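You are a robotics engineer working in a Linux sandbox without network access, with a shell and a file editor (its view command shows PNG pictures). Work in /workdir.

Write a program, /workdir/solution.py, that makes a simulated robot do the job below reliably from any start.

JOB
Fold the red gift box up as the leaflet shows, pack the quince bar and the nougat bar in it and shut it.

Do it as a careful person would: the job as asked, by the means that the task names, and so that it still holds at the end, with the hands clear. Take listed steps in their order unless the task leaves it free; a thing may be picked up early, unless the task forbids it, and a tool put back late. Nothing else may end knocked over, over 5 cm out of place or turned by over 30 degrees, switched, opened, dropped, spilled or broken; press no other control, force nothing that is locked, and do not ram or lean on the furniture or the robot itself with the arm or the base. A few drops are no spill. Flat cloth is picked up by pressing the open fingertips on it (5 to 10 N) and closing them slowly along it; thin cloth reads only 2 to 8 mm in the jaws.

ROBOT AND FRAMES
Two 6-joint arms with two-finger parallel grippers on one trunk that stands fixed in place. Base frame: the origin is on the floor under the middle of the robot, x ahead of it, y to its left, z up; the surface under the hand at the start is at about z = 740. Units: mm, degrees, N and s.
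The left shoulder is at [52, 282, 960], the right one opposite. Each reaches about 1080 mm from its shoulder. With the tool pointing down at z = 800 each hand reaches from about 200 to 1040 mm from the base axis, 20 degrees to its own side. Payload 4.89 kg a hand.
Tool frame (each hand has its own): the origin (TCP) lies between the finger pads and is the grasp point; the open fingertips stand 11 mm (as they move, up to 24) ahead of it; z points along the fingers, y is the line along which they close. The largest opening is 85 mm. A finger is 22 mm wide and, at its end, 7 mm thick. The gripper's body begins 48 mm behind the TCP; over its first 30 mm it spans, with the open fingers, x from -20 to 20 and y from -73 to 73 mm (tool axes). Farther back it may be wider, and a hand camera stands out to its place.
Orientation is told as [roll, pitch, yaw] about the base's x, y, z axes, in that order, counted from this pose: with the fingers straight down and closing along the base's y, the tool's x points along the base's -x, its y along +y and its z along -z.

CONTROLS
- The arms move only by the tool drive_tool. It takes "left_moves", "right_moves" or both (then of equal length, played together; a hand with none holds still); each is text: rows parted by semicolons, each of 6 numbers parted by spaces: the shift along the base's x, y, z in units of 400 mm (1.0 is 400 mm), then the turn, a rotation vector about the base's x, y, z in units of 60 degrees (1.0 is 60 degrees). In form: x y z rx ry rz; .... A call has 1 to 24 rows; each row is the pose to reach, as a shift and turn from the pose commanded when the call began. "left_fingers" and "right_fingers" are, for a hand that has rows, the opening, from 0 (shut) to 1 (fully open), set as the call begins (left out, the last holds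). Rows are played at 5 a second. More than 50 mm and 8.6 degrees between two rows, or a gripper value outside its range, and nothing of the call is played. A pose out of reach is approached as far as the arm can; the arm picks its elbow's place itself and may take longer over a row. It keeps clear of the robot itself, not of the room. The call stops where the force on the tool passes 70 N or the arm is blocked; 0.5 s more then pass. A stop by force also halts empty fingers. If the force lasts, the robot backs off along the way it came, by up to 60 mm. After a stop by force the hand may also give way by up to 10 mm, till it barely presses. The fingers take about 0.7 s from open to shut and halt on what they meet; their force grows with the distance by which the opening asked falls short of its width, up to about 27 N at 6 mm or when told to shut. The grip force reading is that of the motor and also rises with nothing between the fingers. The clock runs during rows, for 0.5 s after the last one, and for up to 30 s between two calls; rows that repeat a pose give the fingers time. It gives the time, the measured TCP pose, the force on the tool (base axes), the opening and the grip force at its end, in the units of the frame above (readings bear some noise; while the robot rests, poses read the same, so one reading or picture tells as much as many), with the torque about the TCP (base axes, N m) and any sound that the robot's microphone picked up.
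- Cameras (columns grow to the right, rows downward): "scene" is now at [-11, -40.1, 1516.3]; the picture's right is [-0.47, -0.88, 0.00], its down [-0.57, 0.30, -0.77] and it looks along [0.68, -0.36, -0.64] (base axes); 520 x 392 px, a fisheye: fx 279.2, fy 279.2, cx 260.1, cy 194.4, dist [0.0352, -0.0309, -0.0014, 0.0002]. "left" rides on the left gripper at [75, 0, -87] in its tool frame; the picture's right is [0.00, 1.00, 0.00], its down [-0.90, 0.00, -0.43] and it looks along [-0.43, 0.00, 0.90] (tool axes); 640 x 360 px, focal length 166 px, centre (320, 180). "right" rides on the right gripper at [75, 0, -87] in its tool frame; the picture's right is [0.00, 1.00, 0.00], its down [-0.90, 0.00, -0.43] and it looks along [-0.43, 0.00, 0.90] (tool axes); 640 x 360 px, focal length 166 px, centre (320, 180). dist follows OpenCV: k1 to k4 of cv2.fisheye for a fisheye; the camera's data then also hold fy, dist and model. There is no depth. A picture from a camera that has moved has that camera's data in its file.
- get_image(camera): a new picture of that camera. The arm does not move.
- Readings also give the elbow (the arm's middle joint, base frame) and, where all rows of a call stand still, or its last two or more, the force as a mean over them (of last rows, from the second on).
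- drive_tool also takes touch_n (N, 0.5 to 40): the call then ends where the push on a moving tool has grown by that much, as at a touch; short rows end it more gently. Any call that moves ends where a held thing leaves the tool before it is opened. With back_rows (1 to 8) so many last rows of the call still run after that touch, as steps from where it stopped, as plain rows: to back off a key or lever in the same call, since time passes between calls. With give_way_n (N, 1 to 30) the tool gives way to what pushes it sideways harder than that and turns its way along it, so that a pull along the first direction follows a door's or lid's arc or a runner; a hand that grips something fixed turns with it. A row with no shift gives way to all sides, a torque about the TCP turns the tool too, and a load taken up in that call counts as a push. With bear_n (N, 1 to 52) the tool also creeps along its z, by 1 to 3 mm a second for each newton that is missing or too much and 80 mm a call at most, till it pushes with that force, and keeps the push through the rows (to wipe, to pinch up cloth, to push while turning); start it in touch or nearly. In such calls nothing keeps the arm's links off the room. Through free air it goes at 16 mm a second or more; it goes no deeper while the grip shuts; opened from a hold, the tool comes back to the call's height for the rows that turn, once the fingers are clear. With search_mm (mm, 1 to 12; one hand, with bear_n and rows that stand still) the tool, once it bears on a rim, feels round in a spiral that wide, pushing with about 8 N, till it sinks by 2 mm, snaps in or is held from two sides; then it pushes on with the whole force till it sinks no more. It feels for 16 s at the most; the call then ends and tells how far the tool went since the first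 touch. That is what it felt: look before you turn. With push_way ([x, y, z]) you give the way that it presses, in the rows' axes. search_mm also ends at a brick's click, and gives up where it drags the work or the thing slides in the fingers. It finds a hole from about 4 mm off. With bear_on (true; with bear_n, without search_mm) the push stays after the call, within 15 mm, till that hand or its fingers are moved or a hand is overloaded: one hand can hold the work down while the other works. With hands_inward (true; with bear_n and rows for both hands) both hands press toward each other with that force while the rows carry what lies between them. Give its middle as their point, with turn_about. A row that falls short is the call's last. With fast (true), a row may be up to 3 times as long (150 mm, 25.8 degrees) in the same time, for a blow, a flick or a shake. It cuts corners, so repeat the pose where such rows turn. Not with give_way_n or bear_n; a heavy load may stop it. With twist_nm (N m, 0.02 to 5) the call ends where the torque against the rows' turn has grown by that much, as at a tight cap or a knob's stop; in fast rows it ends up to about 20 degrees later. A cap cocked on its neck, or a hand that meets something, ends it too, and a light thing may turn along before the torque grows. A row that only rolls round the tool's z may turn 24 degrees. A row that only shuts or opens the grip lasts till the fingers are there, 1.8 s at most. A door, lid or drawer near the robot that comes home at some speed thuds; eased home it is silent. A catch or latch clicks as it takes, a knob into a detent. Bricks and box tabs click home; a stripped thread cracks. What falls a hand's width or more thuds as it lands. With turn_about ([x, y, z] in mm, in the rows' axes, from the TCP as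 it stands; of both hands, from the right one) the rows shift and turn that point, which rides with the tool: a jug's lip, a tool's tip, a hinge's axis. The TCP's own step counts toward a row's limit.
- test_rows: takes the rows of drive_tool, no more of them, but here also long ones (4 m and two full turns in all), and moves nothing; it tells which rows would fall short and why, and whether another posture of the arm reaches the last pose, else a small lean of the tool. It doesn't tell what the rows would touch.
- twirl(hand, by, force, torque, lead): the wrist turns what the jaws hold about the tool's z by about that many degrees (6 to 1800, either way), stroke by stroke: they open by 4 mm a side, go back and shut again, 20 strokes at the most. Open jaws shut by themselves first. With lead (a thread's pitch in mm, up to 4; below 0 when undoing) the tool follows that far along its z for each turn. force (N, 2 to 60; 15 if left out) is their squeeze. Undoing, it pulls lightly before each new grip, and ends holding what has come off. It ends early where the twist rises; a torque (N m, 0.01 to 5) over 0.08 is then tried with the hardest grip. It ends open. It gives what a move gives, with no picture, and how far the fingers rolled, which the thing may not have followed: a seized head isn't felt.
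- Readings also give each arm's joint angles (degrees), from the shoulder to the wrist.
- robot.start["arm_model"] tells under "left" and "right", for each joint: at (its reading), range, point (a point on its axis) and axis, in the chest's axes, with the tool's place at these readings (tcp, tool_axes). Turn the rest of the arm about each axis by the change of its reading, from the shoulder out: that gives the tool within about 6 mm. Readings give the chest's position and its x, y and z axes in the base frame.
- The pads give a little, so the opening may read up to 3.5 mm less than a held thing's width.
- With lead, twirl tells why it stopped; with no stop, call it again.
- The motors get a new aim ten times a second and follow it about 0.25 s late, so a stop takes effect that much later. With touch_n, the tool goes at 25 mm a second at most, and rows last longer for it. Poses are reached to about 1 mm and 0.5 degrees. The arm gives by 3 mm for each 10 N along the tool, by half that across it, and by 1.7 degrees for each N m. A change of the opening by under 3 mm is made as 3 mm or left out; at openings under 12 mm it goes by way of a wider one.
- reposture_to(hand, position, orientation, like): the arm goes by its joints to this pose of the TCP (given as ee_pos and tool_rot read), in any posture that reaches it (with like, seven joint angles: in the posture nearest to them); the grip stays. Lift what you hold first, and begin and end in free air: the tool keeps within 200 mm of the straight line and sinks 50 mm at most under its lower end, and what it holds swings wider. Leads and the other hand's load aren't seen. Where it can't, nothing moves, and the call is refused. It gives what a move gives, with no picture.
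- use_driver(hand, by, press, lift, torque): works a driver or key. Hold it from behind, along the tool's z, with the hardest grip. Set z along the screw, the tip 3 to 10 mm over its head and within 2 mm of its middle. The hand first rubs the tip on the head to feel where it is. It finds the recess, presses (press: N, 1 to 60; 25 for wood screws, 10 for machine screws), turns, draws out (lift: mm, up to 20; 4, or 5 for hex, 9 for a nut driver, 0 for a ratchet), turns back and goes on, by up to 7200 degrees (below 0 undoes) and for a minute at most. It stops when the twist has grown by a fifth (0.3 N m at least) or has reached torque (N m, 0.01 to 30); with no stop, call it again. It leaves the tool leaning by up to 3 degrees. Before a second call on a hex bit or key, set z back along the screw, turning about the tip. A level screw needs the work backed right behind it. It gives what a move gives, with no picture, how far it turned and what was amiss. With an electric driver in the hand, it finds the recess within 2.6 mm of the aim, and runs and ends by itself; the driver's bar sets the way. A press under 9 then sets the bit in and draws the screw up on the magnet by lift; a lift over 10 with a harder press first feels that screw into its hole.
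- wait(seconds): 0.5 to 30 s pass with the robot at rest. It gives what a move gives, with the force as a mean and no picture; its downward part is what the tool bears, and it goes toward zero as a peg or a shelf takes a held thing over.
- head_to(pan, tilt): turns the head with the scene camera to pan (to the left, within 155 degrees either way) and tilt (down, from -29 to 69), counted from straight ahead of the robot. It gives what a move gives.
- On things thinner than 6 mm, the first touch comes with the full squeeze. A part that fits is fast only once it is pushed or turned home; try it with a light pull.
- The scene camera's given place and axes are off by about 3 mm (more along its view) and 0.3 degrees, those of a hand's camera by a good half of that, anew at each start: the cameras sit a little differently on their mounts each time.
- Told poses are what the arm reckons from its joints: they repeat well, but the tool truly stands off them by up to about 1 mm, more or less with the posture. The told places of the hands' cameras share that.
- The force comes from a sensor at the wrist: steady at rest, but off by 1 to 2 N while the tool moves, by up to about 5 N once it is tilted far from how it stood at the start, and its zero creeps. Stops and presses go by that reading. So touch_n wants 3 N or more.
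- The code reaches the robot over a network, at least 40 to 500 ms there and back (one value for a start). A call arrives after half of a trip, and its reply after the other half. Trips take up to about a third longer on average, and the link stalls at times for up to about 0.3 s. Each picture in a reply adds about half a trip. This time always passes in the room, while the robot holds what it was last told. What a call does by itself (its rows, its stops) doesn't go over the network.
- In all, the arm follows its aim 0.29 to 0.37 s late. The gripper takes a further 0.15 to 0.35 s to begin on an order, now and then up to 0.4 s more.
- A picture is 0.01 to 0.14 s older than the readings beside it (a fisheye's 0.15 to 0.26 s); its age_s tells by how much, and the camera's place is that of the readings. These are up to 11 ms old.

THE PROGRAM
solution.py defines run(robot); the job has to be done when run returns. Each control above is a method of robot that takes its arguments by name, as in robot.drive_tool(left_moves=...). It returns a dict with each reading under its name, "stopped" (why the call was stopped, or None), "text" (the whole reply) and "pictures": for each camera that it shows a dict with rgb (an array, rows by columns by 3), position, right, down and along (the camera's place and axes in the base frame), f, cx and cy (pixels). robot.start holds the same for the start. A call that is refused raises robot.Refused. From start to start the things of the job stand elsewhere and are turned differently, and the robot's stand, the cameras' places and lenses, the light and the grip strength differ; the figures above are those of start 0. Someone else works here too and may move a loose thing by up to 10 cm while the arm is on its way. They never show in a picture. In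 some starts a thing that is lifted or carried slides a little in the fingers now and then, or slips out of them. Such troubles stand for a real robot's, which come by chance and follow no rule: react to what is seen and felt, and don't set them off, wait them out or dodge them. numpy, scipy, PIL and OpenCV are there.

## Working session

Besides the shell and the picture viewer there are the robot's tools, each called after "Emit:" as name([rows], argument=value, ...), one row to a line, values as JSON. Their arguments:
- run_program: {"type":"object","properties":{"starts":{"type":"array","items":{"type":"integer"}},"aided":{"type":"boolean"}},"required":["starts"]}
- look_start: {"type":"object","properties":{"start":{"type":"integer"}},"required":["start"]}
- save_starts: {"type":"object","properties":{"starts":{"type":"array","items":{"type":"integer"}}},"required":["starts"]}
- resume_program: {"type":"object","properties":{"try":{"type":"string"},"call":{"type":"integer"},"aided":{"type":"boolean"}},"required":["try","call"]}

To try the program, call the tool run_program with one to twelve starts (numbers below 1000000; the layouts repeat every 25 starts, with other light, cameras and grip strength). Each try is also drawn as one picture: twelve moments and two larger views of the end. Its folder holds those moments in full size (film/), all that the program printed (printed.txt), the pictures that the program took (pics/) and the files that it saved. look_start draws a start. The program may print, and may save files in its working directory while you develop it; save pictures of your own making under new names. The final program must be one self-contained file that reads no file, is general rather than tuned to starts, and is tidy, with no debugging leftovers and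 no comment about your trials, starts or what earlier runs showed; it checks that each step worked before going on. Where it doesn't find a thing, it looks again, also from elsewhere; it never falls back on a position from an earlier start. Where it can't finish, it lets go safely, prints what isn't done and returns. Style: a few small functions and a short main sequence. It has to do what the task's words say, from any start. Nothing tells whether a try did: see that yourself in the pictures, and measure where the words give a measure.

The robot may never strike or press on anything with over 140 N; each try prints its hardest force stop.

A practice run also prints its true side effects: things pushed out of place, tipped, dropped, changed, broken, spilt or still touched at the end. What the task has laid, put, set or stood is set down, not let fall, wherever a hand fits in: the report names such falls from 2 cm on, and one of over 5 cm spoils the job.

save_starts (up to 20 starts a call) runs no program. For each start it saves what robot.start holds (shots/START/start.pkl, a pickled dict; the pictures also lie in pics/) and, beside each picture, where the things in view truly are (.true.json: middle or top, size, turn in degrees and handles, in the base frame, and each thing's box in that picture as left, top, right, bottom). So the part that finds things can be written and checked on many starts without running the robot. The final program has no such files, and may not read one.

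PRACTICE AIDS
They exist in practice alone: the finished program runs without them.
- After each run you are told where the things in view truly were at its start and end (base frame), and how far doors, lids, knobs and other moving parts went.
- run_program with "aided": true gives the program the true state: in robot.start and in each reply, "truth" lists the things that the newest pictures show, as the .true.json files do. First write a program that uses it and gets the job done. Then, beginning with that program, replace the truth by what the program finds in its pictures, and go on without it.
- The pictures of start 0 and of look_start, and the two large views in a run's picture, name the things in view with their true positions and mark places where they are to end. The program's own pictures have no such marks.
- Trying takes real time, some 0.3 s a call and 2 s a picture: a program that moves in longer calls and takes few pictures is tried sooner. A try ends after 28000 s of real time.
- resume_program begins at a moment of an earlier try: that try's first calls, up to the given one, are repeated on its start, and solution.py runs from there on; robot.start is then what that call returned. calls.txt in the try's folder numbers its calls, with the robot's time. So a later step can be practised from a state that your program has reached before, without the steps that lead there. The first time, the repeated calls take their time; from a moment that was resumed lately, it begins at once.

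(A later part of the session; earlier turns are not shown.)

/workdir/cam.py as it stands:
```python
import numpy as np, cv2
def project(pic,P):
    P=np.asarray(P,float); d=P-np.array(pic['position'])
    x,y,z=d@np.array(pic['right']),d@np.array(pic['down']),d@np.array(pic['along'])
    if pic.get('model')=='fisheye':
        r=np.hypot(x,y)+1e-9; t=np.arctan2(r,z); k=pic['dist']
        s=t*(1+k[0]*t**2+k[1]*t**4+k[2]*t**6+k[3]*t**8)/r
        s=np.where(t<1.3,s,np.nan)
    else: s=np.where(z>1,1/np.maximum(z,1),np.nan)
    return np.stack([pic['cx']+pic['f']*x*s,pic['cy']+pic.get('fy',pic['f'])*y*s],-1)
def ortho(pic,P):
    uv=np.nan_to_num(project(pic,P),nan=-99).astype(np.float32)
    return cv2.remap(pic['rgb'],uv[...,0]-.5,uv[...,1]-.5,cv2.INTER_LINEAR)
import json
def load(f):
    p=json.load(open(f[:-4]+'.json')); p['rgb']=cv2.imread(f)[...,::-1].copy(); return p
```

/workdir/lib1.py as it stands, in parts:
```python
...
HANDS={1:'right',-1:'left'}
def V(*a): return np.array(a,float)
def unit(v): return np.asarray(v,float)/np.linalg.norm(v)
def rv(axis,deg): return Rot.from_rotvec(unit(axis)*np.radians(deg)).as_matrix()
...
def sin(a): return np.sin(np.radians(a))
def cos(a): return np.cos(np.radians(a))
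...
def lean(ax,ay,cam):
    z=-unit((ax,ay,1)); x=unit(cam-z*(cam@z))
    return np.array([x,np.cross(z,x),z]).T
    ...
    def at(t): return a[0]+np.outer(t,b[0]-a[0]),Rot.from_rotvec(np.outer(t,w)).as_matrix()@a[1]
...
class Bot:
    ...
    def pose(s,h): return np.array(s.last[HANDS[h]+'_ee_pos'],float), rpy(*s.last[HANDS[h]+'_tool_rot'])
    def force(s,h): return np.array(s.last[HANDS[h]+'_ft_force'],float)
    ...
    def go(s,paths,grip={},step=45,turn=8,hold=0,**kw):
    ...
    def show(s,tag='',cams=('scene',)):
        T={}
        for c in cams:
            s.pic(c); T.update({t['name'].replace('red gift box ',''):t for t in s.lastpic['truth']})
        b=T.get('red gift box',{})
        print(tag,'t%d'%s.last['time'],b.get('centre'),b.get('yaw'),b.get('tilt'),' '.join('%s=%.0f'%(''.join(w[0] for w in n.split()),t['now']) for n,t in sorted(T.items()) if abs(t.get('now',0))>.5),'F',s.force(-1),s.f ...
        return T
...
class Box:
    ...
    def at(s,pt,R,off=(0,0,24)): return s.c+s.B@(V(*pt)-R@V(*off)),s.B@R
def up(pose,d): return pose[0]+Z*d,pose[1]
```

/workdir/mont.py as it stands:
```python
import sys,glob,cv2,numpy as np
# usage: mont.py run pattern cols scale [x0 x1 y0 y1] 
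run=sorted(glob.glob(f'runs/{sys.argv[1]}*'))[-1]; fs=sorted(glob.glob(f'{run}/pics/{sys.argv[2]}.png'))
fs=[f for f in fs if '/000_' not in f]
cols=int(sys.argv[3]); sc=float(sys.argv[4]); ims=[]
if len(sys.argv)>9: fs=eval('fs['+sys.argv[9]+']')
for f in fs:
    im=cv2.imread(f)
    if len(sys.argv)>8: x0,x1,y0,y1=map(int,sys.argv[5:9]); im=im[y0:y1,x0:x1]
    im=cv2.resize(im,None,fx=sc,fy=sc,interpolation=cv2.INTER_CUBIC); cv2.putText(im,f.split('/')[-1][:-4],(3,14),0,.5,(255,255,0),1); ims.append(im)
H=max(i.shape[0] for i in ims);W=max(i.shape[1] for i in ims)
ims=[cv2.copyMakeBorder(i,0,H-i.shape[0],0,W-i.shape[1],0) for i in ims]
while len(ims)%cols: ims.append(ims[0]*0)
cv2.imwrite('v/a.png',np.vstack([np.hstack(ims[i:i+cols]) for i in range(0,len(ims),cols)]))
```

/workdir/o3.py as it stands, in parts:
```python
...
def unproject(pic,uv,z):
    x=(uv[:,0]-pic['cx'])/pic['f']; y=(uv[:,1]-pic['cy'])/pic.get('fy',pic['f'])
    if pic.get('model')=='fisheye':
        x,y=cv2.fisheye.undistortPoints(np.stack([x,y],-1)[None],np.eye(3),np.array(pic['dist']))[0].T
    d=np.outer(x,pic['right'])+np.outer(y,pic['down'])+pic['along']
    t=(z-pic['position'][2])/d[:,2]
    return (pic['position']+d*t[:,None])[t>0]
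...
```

View /workdir/v/a.png

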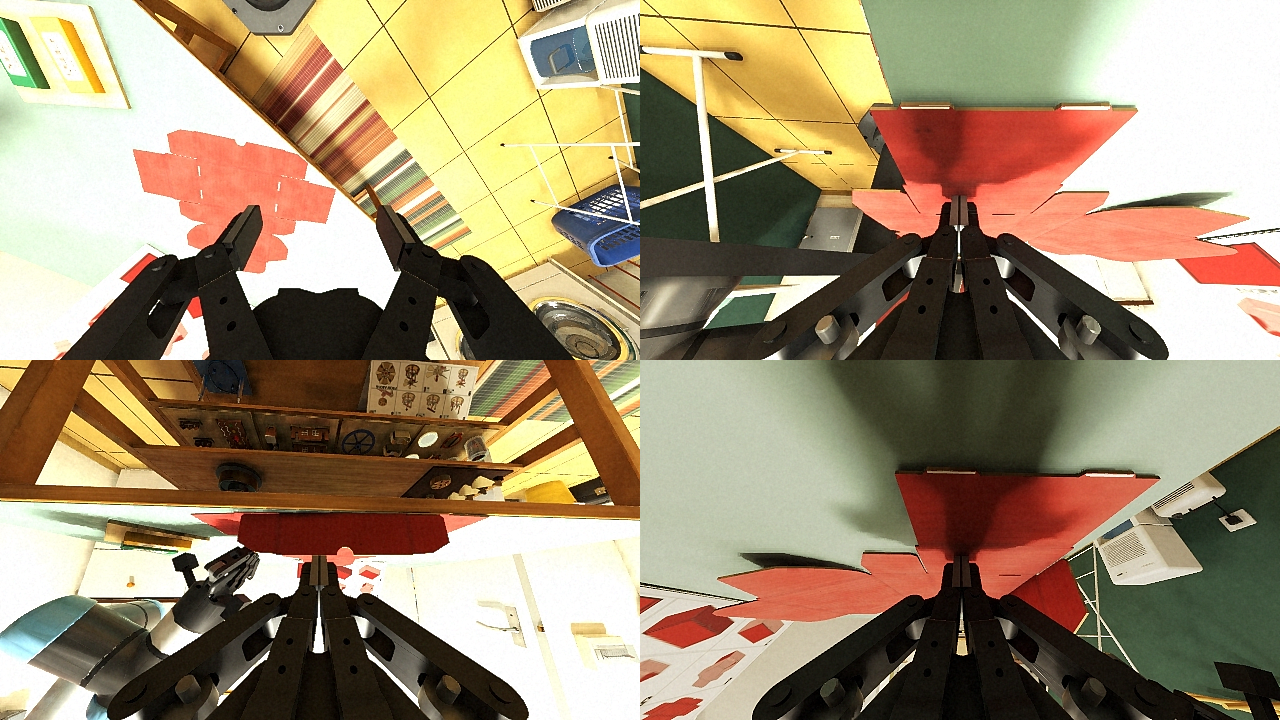

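```bash
cd /workdir && python3 - <<'E'
from o3 import *
n=np.array([1,-1,0])/2**.5
p=load('runs/020_start2/pics/032_left.png'); P=unproject(p,np.array([[223,2.],[232,40],[246,98]]),740); print(P,P@n)
p=load('runs/020_start2/pics/051_right.png'); P=unproject(p,np.array([[638,68.],[580,95],[520,122]]),740); print(P,P@n)
E
cat > steps.py <<'E'
def corner(R,n):
    """fingertip corner (tool coords) that leads along n"""
    return (11*np.sign(R[:,0]@n),7*np.sign(R[:,1]@n),24)
def cage(b,box,goal):
    def seat(bx,s,z,out=0): return bx.at((s*(120.5+out),122+out*.3,z),lean(0,0,s*X))
    b.go({s:seat(box,s,60,15) for s in HANDS},{1:0,-1:0})
    b.go({s:seat(box,s,6,15) for s in HANDS})
    b.go({s:seat(box,s,-1.5,15) for s in HANDS},step=4,hold=1); print(b.force(-1),b.force(1))
    b.go({s:seat(box,s,-1.5) for s in HANDS},step=8)
    way=[Box(*(box.c+(goal.c-box.c)*t)[:2],box.yaw+(goal.yaw-box.yaw)*t) for t in np.linspace(0,1,9)[1:]]
    b.go({s:[seat(w,s,-1.5) for w in way] for s in HANDS},step=20,hold=1); b.show('stroke',('scene','left','right'))
    for s in HANDS: print(s,goal.B.T@(b.pose(s)[0]-goal.c))
    b.go({s:[seat(goal,s,-1.5,5),seat(goal,s,80,10)] for s in HANDS})
def hold_strip(b,box,s,y,other={}):
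    R=lean(s*.7,0,s*X); off=(11,0,24)
    b.go({s:[box.at((s*138,y,50),R,off),box.at((s*138,y,8),R,off)],**other},{s:0})
    b.go({s:box.at((s*138,y,-8),R,off)},step=5)
def back_wall(b,box,edge):
    n,d=edge
    axis=np.cross(n,Z); pivot=box.c+n*(d-n@box.c)
    Rc=lean(0,0,-X)
    def clamp(a,z):
        p,R=box.at((30,-58,z),Rc,(0,0,11)); T=rv(axis,a)
        return pivot+T@(p-pivot),T@R
    R=lean(.72/.35,.6/.35,Z)
    def wall(a,x=70,gap=0,r=48):
        nn=V(0,-sin(a),cos(a))
        return box.at(V(x,56,1)+r*V(0,cos(a),sin(a))-nn*(1+gap),R,corner(R,nn))
    wait=box.at((175,190,110),R)
    b.go({-1:[clamp(0,60),clamp(0,8)],1:up(wait,30)},{-1:85})
    b.go({-1:clamp(0,-1.5)},step=4)
    b.go({-1:[clamp(a,-1.5) for a in np.arange(5,46,5)]},hold=1); b.show('rocked')
    def rocked(tilt,a,x=70,gap=0,r=48):
        T=rv(axis,tilt); nn=V(0,-sin(a),cos(a))
        hinge=pivot+T@(box.at((x,56,1),R,(0,0,0))[0]-pivot)
        return hinge+box.B@(r*V(0,cos(a),sin(a))-nn*(1+gap)-R@corner(R,nn)),box.B@R
    b.go({1:[rocked(42,42,170,35),rocked(42,42,70,15)]}); b.show('behind',('scene','right'))
    ts=np.linspace(0,1,10)
    b.go({-1:[clamp(45*(1-t),-1.5-5*t) for t in ts],1:[rocked(42*(1-t),46+24*t) for t in ts]},hold=1); b.show('down')
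    b.go({1:[wall(a) for a in np.arange(80,101,10)]},hold=1); b.show('100')
    b.go({1:[wall(a) for a in np.arange(85,44,-10)]})
    b.go({-1:[clamp(0,5),clamp(0,40)]},step=10)
    b.go({-1:box.at((-110,-50,60),lean(-.7,0,-X))},{-1:0})
    hold_strip(b,box,-1,-20); b.show('strip')
    b.go({1:[wall(a) for a in np.arange(55,146,10)]},hold=1); b.wait(15); b.show('after hold',('scene','left','right'))
    b.go({1:[wall(a) for a in np.arange(135,74,-10)]+[wall(75,170,25)]}); b.show('released')
def front_wall(b,box):
    R=rv(X,50)@lean(0,0,-Y); off=(-11,0,24)
    def Q(a,r=50): return box.at((50,-56-r*cos(a)-sin(a),1+r*sin(a)-cos(a)),R,off)
    Rh=lean(.7,0,X)
    b.go({-1:up(b.cmd[-1],70),1:box.at((230,120,120),Rh)})
    b.go({-1:box.at((0,-150,70),R,off),1:box.at((170,20,90),Rh)})
    hold_strip(b,box,1,20)
    b.go({-1:[box.at((50,-135,30),R,off),box.at((50,-135,-12),R,off)]})
    b.go({-1:Q(-12)},step=15)
    b.go({-1:[Q(a) for a in np.arange(0,141,14)]},hold=1); b.wait(15); b.show('front')
    b.go({-1:[Q(a) for a in np.arange(125,49,-15)]+[box.at((30,-130,90),R,off)]}); b.show('released',('scene','left','right'))
E
cat > m1.py <<'E'
def run(robot):
    b=Bot(robot)
    box=b.box('start')
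    cage(b,box,Box(645,153,-137))
    box=b.box('caged')
    back_wall(b,box,(unit((1,-1,0)),300))
    front_wall(b,box)
E
cat lib1.py steps.py m1.py > solution.py; python3 mock.py "[(707,56,-102),(650,159,-135)]" | tail -5
```

```text
[[781.01883251 355.89059592 740.        ]
 [775.29507468 351.22811362 740.        ]
 [761.85831021 340.16140244 740.        ]] [300.61105897 299.86062385 298.18474309]
[[448.57128283  27.01943601 740.        ]
 [458.65646924  30.06970937 740.        ]
 [473.02781866  33.6766334  740.        ]] [298.08216951 303.05660423 310.66820242]
[0. 0. 0.] [0. 0. 0.]
1 [120.5 122.   22.5]
-1 [-120.5  122.    22.5]
calls 28 time 92.80000000000001
```

Emit:
run_program(starts=[2], aided=true)

```text
start 2: the program ran to its end; ended at 104 s after 49 calls; force stops 0; side effects: gift box right side is still touched; picture: runs/021_start2/film.png
truly, at the start (base frame, mm): red gift box middle [707.0, 56.0, 741.0], turned -102.0 degrees; quince bar middle [464.0, -151.0, 757.0], turned 179.0 degrees; red gift box inside top [711.0, 55.0, 742.0], turned -102.0 degrees; nougat bar middle [458.0, -235.0, 756.0], turned 172.0 degrees; red gift box left front ear middle [649.0, 184.0, 741.0], turned to -0.0 degrees (shut 90.0, open 0.0); red gift box left wall top middle [740.0, 206.0, 741.0], turned to 0.0 degrees (shut 90.0, open 0.0); red gift box left inner wall middle [747.0, 237.0, 741.0], turned to 0.0 degrees (shut 90.0, open 0.0); red gift box left outer wall middle [734.0, 174.0, 741.0], turned to -0.0 degrees (shut 90.0, open 0.0); red gift box front wall middle [624.0, 74.0, 741.0], turned to 0.0 degrees (shut 90.0, open 0.0); sweets board middle [461.0, -193.0, 744.0], turned 176.0 degrees; red gift box left back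 ear middle [814.0, 148.0, 741.0], turned to 0.0 degrees (shut 90.0, open 0.0); red gift box right front ear middle [601.0, -36.0, 741.0], turned to -0.0 degrees (shut 90.0, open 0.0); red gift box right inner wall middle [668.0, -125.0, 741.0], turned to 0.0 degrees (shut 90.0, open 0.0); red gift box back wall middle [792.0, 37.0, 741.0], turned to -0.0 degrees (shut 90.0, open 0.0); red gift box right wall top middle [674.0, -94.0, 741.0], turned to 0.0 degrees (shut 90.0, open 0.0); red gift box right outer wall middle [681.0, -62.0, 741.0], turned to -0.0 degrees (shut 90.0, open 0.0)
truly, at the end (base frame, mm): red gift box middle [653.0, 146.0, 741.0], turned -137.0 degrees; quince bar middle [464.0, -151.0, 757.0], turned 179.0 degrees; red gift box inside top [655.0, 143.0, 742.0], turned -137.0 degrees; nougat bar middle [458.0, -235.0, 756.0], turned 172.0 degrees; red gift box right wall top middle [540.0, 42.0, 741.0], turned to 1.4 degrees (shut 90.0, open 0.0); red gift box right back ear middle [613.0, 22.0, 768.0], turned to -0.0 degrees (shut 90.0, open 0.0); red gift box right outer wall middle [564.0, 64.0, 741.0], turned to -0.1 degrees (shut 90.0, open 0.0); red gift box right inner wall middle [517.0, 20.0, 742.0], turned to 0.0 degrees (shut 90.0, open 0.0); red gift box right front ear middle [529.0, 113.0, 769.0], turned to -6.6 degrees (shut 90.0, open 0.0); red gift box right lid wing middle [637.0, 8.0, 852.0], turned to 1.3 degrees (shut 90.0, open 0.0); red gift box front wall middle [614.0, 187.0, 771.0], turned to 88.8 degrees (shut 90.0, open 0.0); red gift box back wall middle [697.0, 98.0, 770.0], turned to 72.4 degrees (shut 90.0, open 0.0); red gift box lid middle [714.0, 80.0, 851.0], turned to 0.6 degrees (shut 90.0, open 0.0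); red gift box left front ear middle [695.0, 266.0, 769.0], turned to -6.6 degrees (shut 90.0, open 0.0); red gift box tuck flap middle [730.0, 62.0, 929.0], turned to 0.0 degrees (shut 90.0, open 0.0); sweets board middle [461.0, -193.0, 744.0], turned 176.0 degrees
truly, parts that move: red gift box left front ear turns from 90 (shut) to 0 (open) degrees: -0 at the start, -18.2 to -0 on the way, -6.6 at the end; red gift box left wall top turns from 90 (shut) to 0 (open) degrees: 0 at the start, 0 to 0.7 on the way, 0.7 at the end; red gift box left inner wall turns from 90 (shut) to 0 (open) degrees: 0 at the start, 0 to 0 on the way, 0 at the end; red gift box left outer wall turns from 90 (shut) to 0 (open) degrees: -0 at the start, -0 to 0.1 on the way, -0 at the end; red gift box front wall turns from 90 (shut) to 0 (open) degrees: 0 at the start, -6 to 148.7 on the way, 88.8 at the end; red gift box left back ear turns from 90 (shut) to 0 (open) degrees: 0 at the start, -0.5 to 0.1 on the way, -0.5 at the end; red gift box right front ear turns from 90 (shut) to 0 (open) degrees: -0 at the start, -18.2 to 0.1 on the way, -6.6 at the end; red gift box right inner wall turns from 90 (shut) to 0 (open) degrees: 0 at the start, 0 to 0 on the way, 0 at the end
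start t0 [707.0, 56.0, 741.0] -102.0 0  F [0. 0. 0.] [0. 0. 0.]
[-0.5  0.5  3.4] [-0.9  0.   3.1]
stroke t11 [650.0, 141.0, 741.0] -133.0 0  F [ 2.1 -0.3  4.8] [ 2.8 -2.9  8. ]
1 [119.7 123.1  25.7]
-1 [-121.1  122.4   24.8]
caged t13 [650.0, 141.0, 741.0] -133.0 0  F [-0.1 -0.3 -0.3] [ 0.1 -0.1 -0.8]
rocked t24 [636.0, 155.0, 778.0] -134.0 43 bw=-1 fw=-5 F [-2.2  1.9  0.7] [ 0.9 -1.9  1.8]
behind t27 [636.0, 155.0, 777.0] -134.0 42 bw=-1 fw=-5 F [-1.1  2.4  0.3] [ 0.9 -2.5  1.8]
down t31 [645.0, 147.0, 741.0] -134.0 0 bw=59 fw=-6 rlw=1 F [ 2.3 -0.7 10.3] [ 2.1 -3.1  1.8]
100 t33 [645.0, 147.0, 741.0] -134.0 0 bw=85 fw=-6 rlw=1 F [ 1.1 -0.1 10.6] [ 2.7 -3.4  2.7]
   >> 37.5 stopped in row 4 (left hand): the held thing left the tool; the commanded pose is now the measured one
strip t42 [645.0, 150.0, 741.0] -134.0 0 bw=39 rlw=2 F [-6.8 -0.9 21.2] [ 1.1 -2.5  1.5]
   >> 45.7 the right forearm leant on something, up to 12 N
after hold t61 [645.0, 150.0, 741.0] -134.0 0 bw=131 lwt=1 l=1 rlw=1 F [-5.5 -0.9 20.4] [ 1.8 -2.6  3.2]
   >> 66.0 the right forearm leant on something, up to 14 N
released t66 [645.0, 150.0, 741.0] -134.0 0 bw=73 lwt=1 rlw=1 F [-6.  -0.8 21.1] [ 1.  -1.7  1.6]
front t100 [653.0, 146.0, 741.0] -137.0 0 bw=72 fw=149 lfe=-18 lwt=1 l=1 rfe=-18 rlw=1 rwt=1 F [-3.2  6.3  3.8] [-0.4 -2.5 22.1]
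released t103 [653.0, 146.0, 741.0] -137.0 0 bw=72 fw=89 lfe=-7 l=1 rfe=-7 rlw=1 rwt=1 F [-0.6  1.   0.3] [ 0.4 -3.1 21.7]
```

```bash
cd /workdir
ls runs/021_start2/pics/*.png | tr '\n' ' ' | sed 's/runs\/021_start2\/pics\///g'; python3 mont.py 021 '0*_[lr]*' 2 1 0 640 0 360 :6
```

```text
000_left.png 000_right.png 000_scene.png 001_scene.png 009_scene.png 010_left.png 011_right.png 013_scene.png 019_scene.png 021_scene.png 022_right.png 024_scene.png 026_scene.png 033_scene.png 037_scene.png 038_left.png 039_right.png 041_scene.png 054_scene.png 056_scene.png 057_left.png 058_right.png 
```

View /workdir/v/a.png

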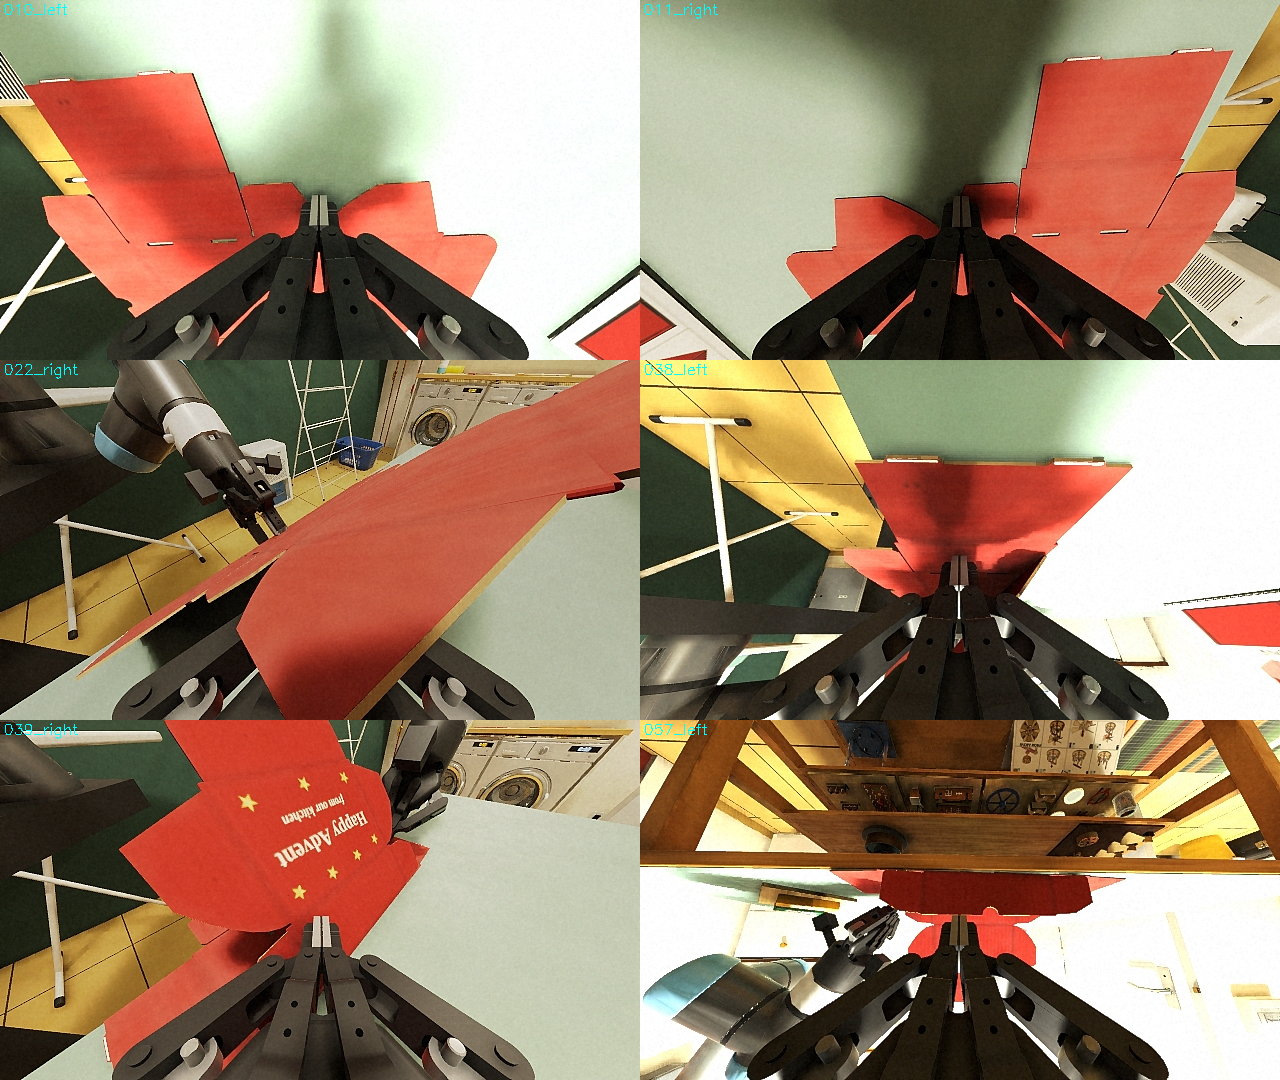

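```bash
cd /workdir && ls && cat lib1.py && cat steps.py && cat m1.py
```

```text
cam.py
e1.py
e2.py
e3.py
e4.py
e5.py
e6.py
e7.py
kin.py
lib0.py
lib1.py
m1.py
mock.py
mont.py
o1.py
o2.py
o3.py
pics
runs
shots
solution.py
start0
steps.py
tr.py
v
import numpy as np, cv2, pickle
from scipy.spatial.transform import Rotation as Rot
np.set_printoptions(precision=1,suppress=True,linewidth=200)
X,Y,Z=np.eye(3)
HANDS={1:'right',-1:'left'}
def V(*a): return np.array(a,float)
def unit(v): return np.asarray(v,float)/np.linalg.norm(v)
def rv(axis,deg): return Rot.from_rotvec(unit(axis)*np.radians(deg)).as_matrix()
def rpy(r,p,y): return Rot.from_euler('xyz',[r,p,y],degrees=True).as_matrix()@np.diag([-1.,1,-1])
def sin(a): return np.sin(np.radians(a))
def cos(a): return np.cos(np.radians(a))
def tip(w): return 11+np.sqrt(57.15**2-(w/2-4.9)**2)-43.04-0.9*(1-w/85)
def lean(ax,ay,cam):
    z=-unit((ax,ay,1)); x=unit(cam-z*(cam@z))
    return np.array([x,np.cross(z,x),z]).T
LIM=np.array([[-170,170],[-95,112],[2,164],[-66,273],[-170,170],[-175,175.]])
def ik(s,p,R):
    m=np.array([1,s,1.]); tz=R[...,:,2]*m; tx=R[...,:,0]*m
    w=p*m-242*tz-V(60,-420,960)
    q1=np.arctan2(w[...,1],w[...,0])-np.arcsin(np.clip(134/np.hypot(w[...,0],w[...,1]),-1,1))
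    n=np.stack([-np.sin(q1),np.cos(q1),0*q1],-1); e=np.cross(n,Z)
    u=np.cross(tz,n); u=u/np.linalg.norm(u,axis=-1,keepdims=True)
    dot=lambda a,b:(a*b).sum(-1)
    w1=w-100*u-134*n
    a,h=dot(w1,e),w1[...,2]; D=np.hypot(a,h)
    q3=np.arccos(np.clip((D*D-425**2-392**2)/(2*425*392),-1,1))
    q2=np.arctan2(a,h)-np.arctan2(392*np.sin(q3),425+392*np.cos(q3))
    q4=q2+q3+np.pi/2-np.arctan2(dot(u,e),u[...,2])
    q6=np.arctan2(-dot(tx,np.cross(tz,u)),-dot(tx,u))
    return np.degrees(np.stack([q1,q2,q3,q4,np.arccos(dot(tz,n)),q6],-1)),817-D
def between(s,a,b,t):
    w=Rot.from_matrix(b[1]@a[1].T).as_rotvec()
    def at(t): return a[0]+np.outer(t,b[0]-a[0]),Rot.from_rotvec(np.outer(t,w)).as_matrix()@a[1]
    q6=ik(s,*at(np.linspace(0,1,9)))[0][:,5]
    extra=q6[-1]-np.unwrap(q6,period=360)[-1]
    p,R=at(t)
    return p,R@Rot.from_rotvec(np.outer(t,Z)*np.radians(extra*s)).as_matrix()
class Bot:
    def __init__(s,robot):
        s.r=robot; s.last=robot.start; s.cmd={h:s.pose(h) for h in HANDS}
    def pose(s,h): return np.array(s.last[HANDS[h]+'_ee_pos'],float), rpy(*s.last[HANDS[h]+'_tool_rot'])
    def force(s,h): return np.array(s.last[HANDS[h]+'_ft_force'],float)
    def width(s,h): return s.last[HANDS[h]+'_gripper_width']
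    def go(s,paths,grip={},step=45,turn=8,hold=0,**kw):
        paths={h:(p if isinstance(p,list) else [p]) for h,p in paths.items()}
        for h in grip: paths.setdefault(h,[s.cmd[h]])
        n=max([len(p) for p in paths.values()])
        paths={h:[s.cmd[h]]+p+p[-1:]*(n-len(p)) for h,p in paths.items()}
        rows={h:[] for h in paths}
        for i in range(n):
            k=1
            for h,p in paths.items():
                R=Rot.from_matrix(between(h,p[i],p[i+1],np.linspace(0,1,9))[1])
                k=max(k,np.linalg.norm(p[i+1][0]-p[i][0])/step,8*np.degrees((R[1:]*R[:-1].inv()).magnitude().max())/turn)
            k=int(np.ceil(k-1e-6))
            for h,p in paths.items(): rows[h]+=zip(*between(h,p[i],p[i+1],np.arange(1,k+1)/k))
        for h in rows:
            rows[h]+=rows[h][-1:]*hold
            q,m=ik(h,*map(np.array,zip(*rows[h])))
            if m.min()<3 or (q<LIM[:,0]).any() or (q>LIM[:,1]).any(): print('   !! ik',h,m.min(),q.min(0),q.max(0))
        for a in range(0,len(rows[h]),20):
            args=dict(kw)
            for h in rows:
                p0,Q0=s.cmd[h]
                args[HANDS[h]+'_moves']=';'.join(' '.join('%.5f'%v for v in (*((p-p0)/400),*(np.degrees(Rot.from_matrix(R@Q0.T).as_rotvec())/60))) for p,R in rows[h][a:a+20])
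            if a==0: args.update({HANDS[h]+'_fingers':w/85 for h,w in grip.items()})
            s.last=s.r.drive_tool(**args)
            extra=[l for l in s.last['text'].split('\n') if 'as much as was asked' not in l and not l.startswith(('left_','right_','time','chest','head','left joints','right joints'))]
            if extra: print('   >>',s.last['time'],' | '.join(extra)[:300])
            lost=s.last['stopped'] or 'out of reach' in s.last['text']
            for h in rows: s.cmd[h]=s.pose(h) if lost else rows[h][a:a+20][-1]
            if lost: return False
        return True
    def wait(s,t): s.last=s.r.wait(seconds=t)
    def pic(s,c):
        s.lastpic=s.r.get_image(camera=c)
        return s.lastpic['pictures'][c]
    def show(s,tag='',cams=('scene',)):
        T={}
        for c in cams:
            s.pic(c); T.update({t['name'].replace('red gift box ',''):t for t in s.lastpic['truth']})
        b=T.get('red gift box',{})
        print(tag,'t%d'%s.last['time'],b.get('centre'),b.get('yaw'),b.get('tilt'),' '.join('%s=%.0f'%(''.join(w[0] for w in n.split()),t['now']) for n,t in sorted(T.items()) if abs(t.get('now',0))>.5),'F',s.force(-1),s.force(1))
        return T
    def box(s,tag='',cams=('scene',)):
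        T=s.show(tag,cams); t=T['red gift box']; yaw=t['yaw']
        ax=[v['axis'] for n,v in T.items() if n in('front wall',)]
        return Box(*t['centre'][:2],yaw)
class Box:
    def __init__(s,x,y,yaw): s.c=V(x,y,740); s.yaw=yaw; s.B=rv(Z,yaw)
    def at(s,pt,R,off=(0,0,24)): return s.c+s.B@(V(*pt)-R@V(*off)),s.B@R
def up(pose,d): return pose[0]+Z*d,pose[1]
def corner(R,n):
    """fingertip corner (tool coords) that leads along n"""
    return (11*np.sign(R[:,0]@n),7*np.sign(R[:,1]@n),24)
def cage(b,box,goal):
    def seat(bx,s,z,out=0): return bx.at((s*(120.5+out),122+out*.3,z),lean(0,0,s*X))
    b.go({s:seat(box,s,60,15) for s in HANDS},{1:0,-1:0})
    b.go({s:seat(box,s,6,15) for s in HANDS})
    b.go({s:seat(box,s,-1.5,15) for s in HANDS},step=4,hold=1); print(b.force(-1),b.force(1))
    b.go({s:seat(box,s,-1.5) for s in HANDS},step=8)
    way=[Box(*(box.c+(goal.c-box.c)*t)[:2],box.yaw+(goal.yaw-box.yaw)*t) for t in np.linspace(0,1,9)[1:]]
    b.go({s:[seat(w,s,-1.5) for w in way] for s in HANDS},step=20,hold=1); b.show('stroke',('scene','left','right'))
    for s in HANDS: print(s,goal.B.T@(b.pose(s)[0]-goal.c))
    b.go({s:[seat(goal,s,-1.5,5),seat(goal,s,80,10)] for s in HANDS})
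def hold_strip(b,box,s,y,other={}):
    R=lean(s*.7,0,s*X); off=(11,0,24)
    b.go({s:[box.at((s*138,y,50),R,off),box.at((s*138,y,8),R,off)],**other},{s:0})
    b.go({s:box.at((s*138,y,-8),R,off)},step=5)
def back_wall(b,box,edge):
    n,d=edge
    axis=np.cross(n,Z); pivot=box.c+n*(d-n@box.c)
    Rc=lean(0,0,-X)
    def clamp(a,z):
        p,R=box.at((30,-58,z),Rc,(0,0,11)); T=rv(axis,a)
        return pivot+T@(p-pivot),T@R
    R=lean(.72/.35,.6/.35,Z)
    def wall(a,x=70,gap=0,r=48):
        nn=V(0,-sin(a),cos(a))
        return box.at(V(x,56,1)+r*V(0,cos(a),sin(a))-nn*(1+gap),R,corner(R,nn))
    wait=box.at((175,190,110),R)
    b.go({-1:[clamp(0,60),clamp(0,8)],1:up(wait,30)},{-1:85})
    b.go({-1:clamp(0,-1.5)},step=4)
    b.go({-1:[clamp(a,-1.5) for a in np.arange(5,46,5)]},hold=1); b.show('rocked')
    def rocked(tilt,a,x=70,gap=0,r=48):
        T=rv(axis,tilt); nn=V(0,-sin(a),cos(a))
        hinge=pivot+T@(box.at((x,56,1),R,(0,0,0))[0]-pivot)
        return hinge+box.B@(r*V(0,cos(a),sin(a))-nn*(1+gap)-R@corner(R,nn)),box.B@R
    b.go({1:[rocked(42,42,170,35),rocked(42,42,70,15)]}); b.show('behind',('scene','right'))
    ts=np.linspace(0,1,10)
    b.go({-1:[clamp(45*(1-t),-1.5-5*t) for t in ts],1:[rocked(42*(1-t),46+24*t) for t in ts]},hold=1); b.show('down')
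    b.go({1:[wall(a) for a in np.arange(80,101,10)]},hold=1); b.show('100')
    b.go({1:[wall(a) for a in np.arange(85,44,-10)]})
    b.go({-1:[clamp(0,5),clamp(0,40)]},step=10)
    b.go({-1:box.at((-110,-50,60),lean(-.7,0,-X))},{-1:0})
    hold_strip(b,box,-1,-20); b.show('strip')
    b.go({1:[wall(a) for a in np.arange(55,146,10)]},hold=1); b.wait(15); b.show('after hold',('scene','left','right'))
    b.go({1:[wall(a) for a in np.arange(135,74,-10)]+[wall(75,170,25)]}); b.show('released')
def front_wall(b,box):
    R=rv(X,50)@lean(0,0,-Y); off=(-11,0,24)
    def Q(a,r=50): return box.at((50,-56-r*cos(a)-sin(a),1+r*sin(a)-cos(a)),R,off)
    Rh=lean(.7,0,X)
    b.go({-1:up(b.cmd[-1],70),1:box.at((230,120,120),Rh)})
    b.go({-1:box.at((0,-150,70),R,off),1:box.at((170,20,90),Rh)})
    hold_strip(b,box,1,20)
    b.go({-1:[box.at((50,-135,30),R,off),box.at((50,-135,-12),R,off)]})
    b.go({-1:Q(-12)},step=15)
    b.go({-1:[Q(a) for a in np.arange(0,141,14)]},hold=1); b.wait(15); b.show('front')
    b.go({-1:[Q(a) for a in np.arange(125,49,-15)]+[box.at((30,-130,90),R,off)]}); b.show('released',('scene','left','right'))
def run(robot):
    b=Bot(robot)
    box=b.box('start')
    cage(b,box,Box(645,153,-137))
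    box=b.box('caged')
    back_wall(b,box,(unit((1,-1,0)),300))
    front_wall(b,box)
```

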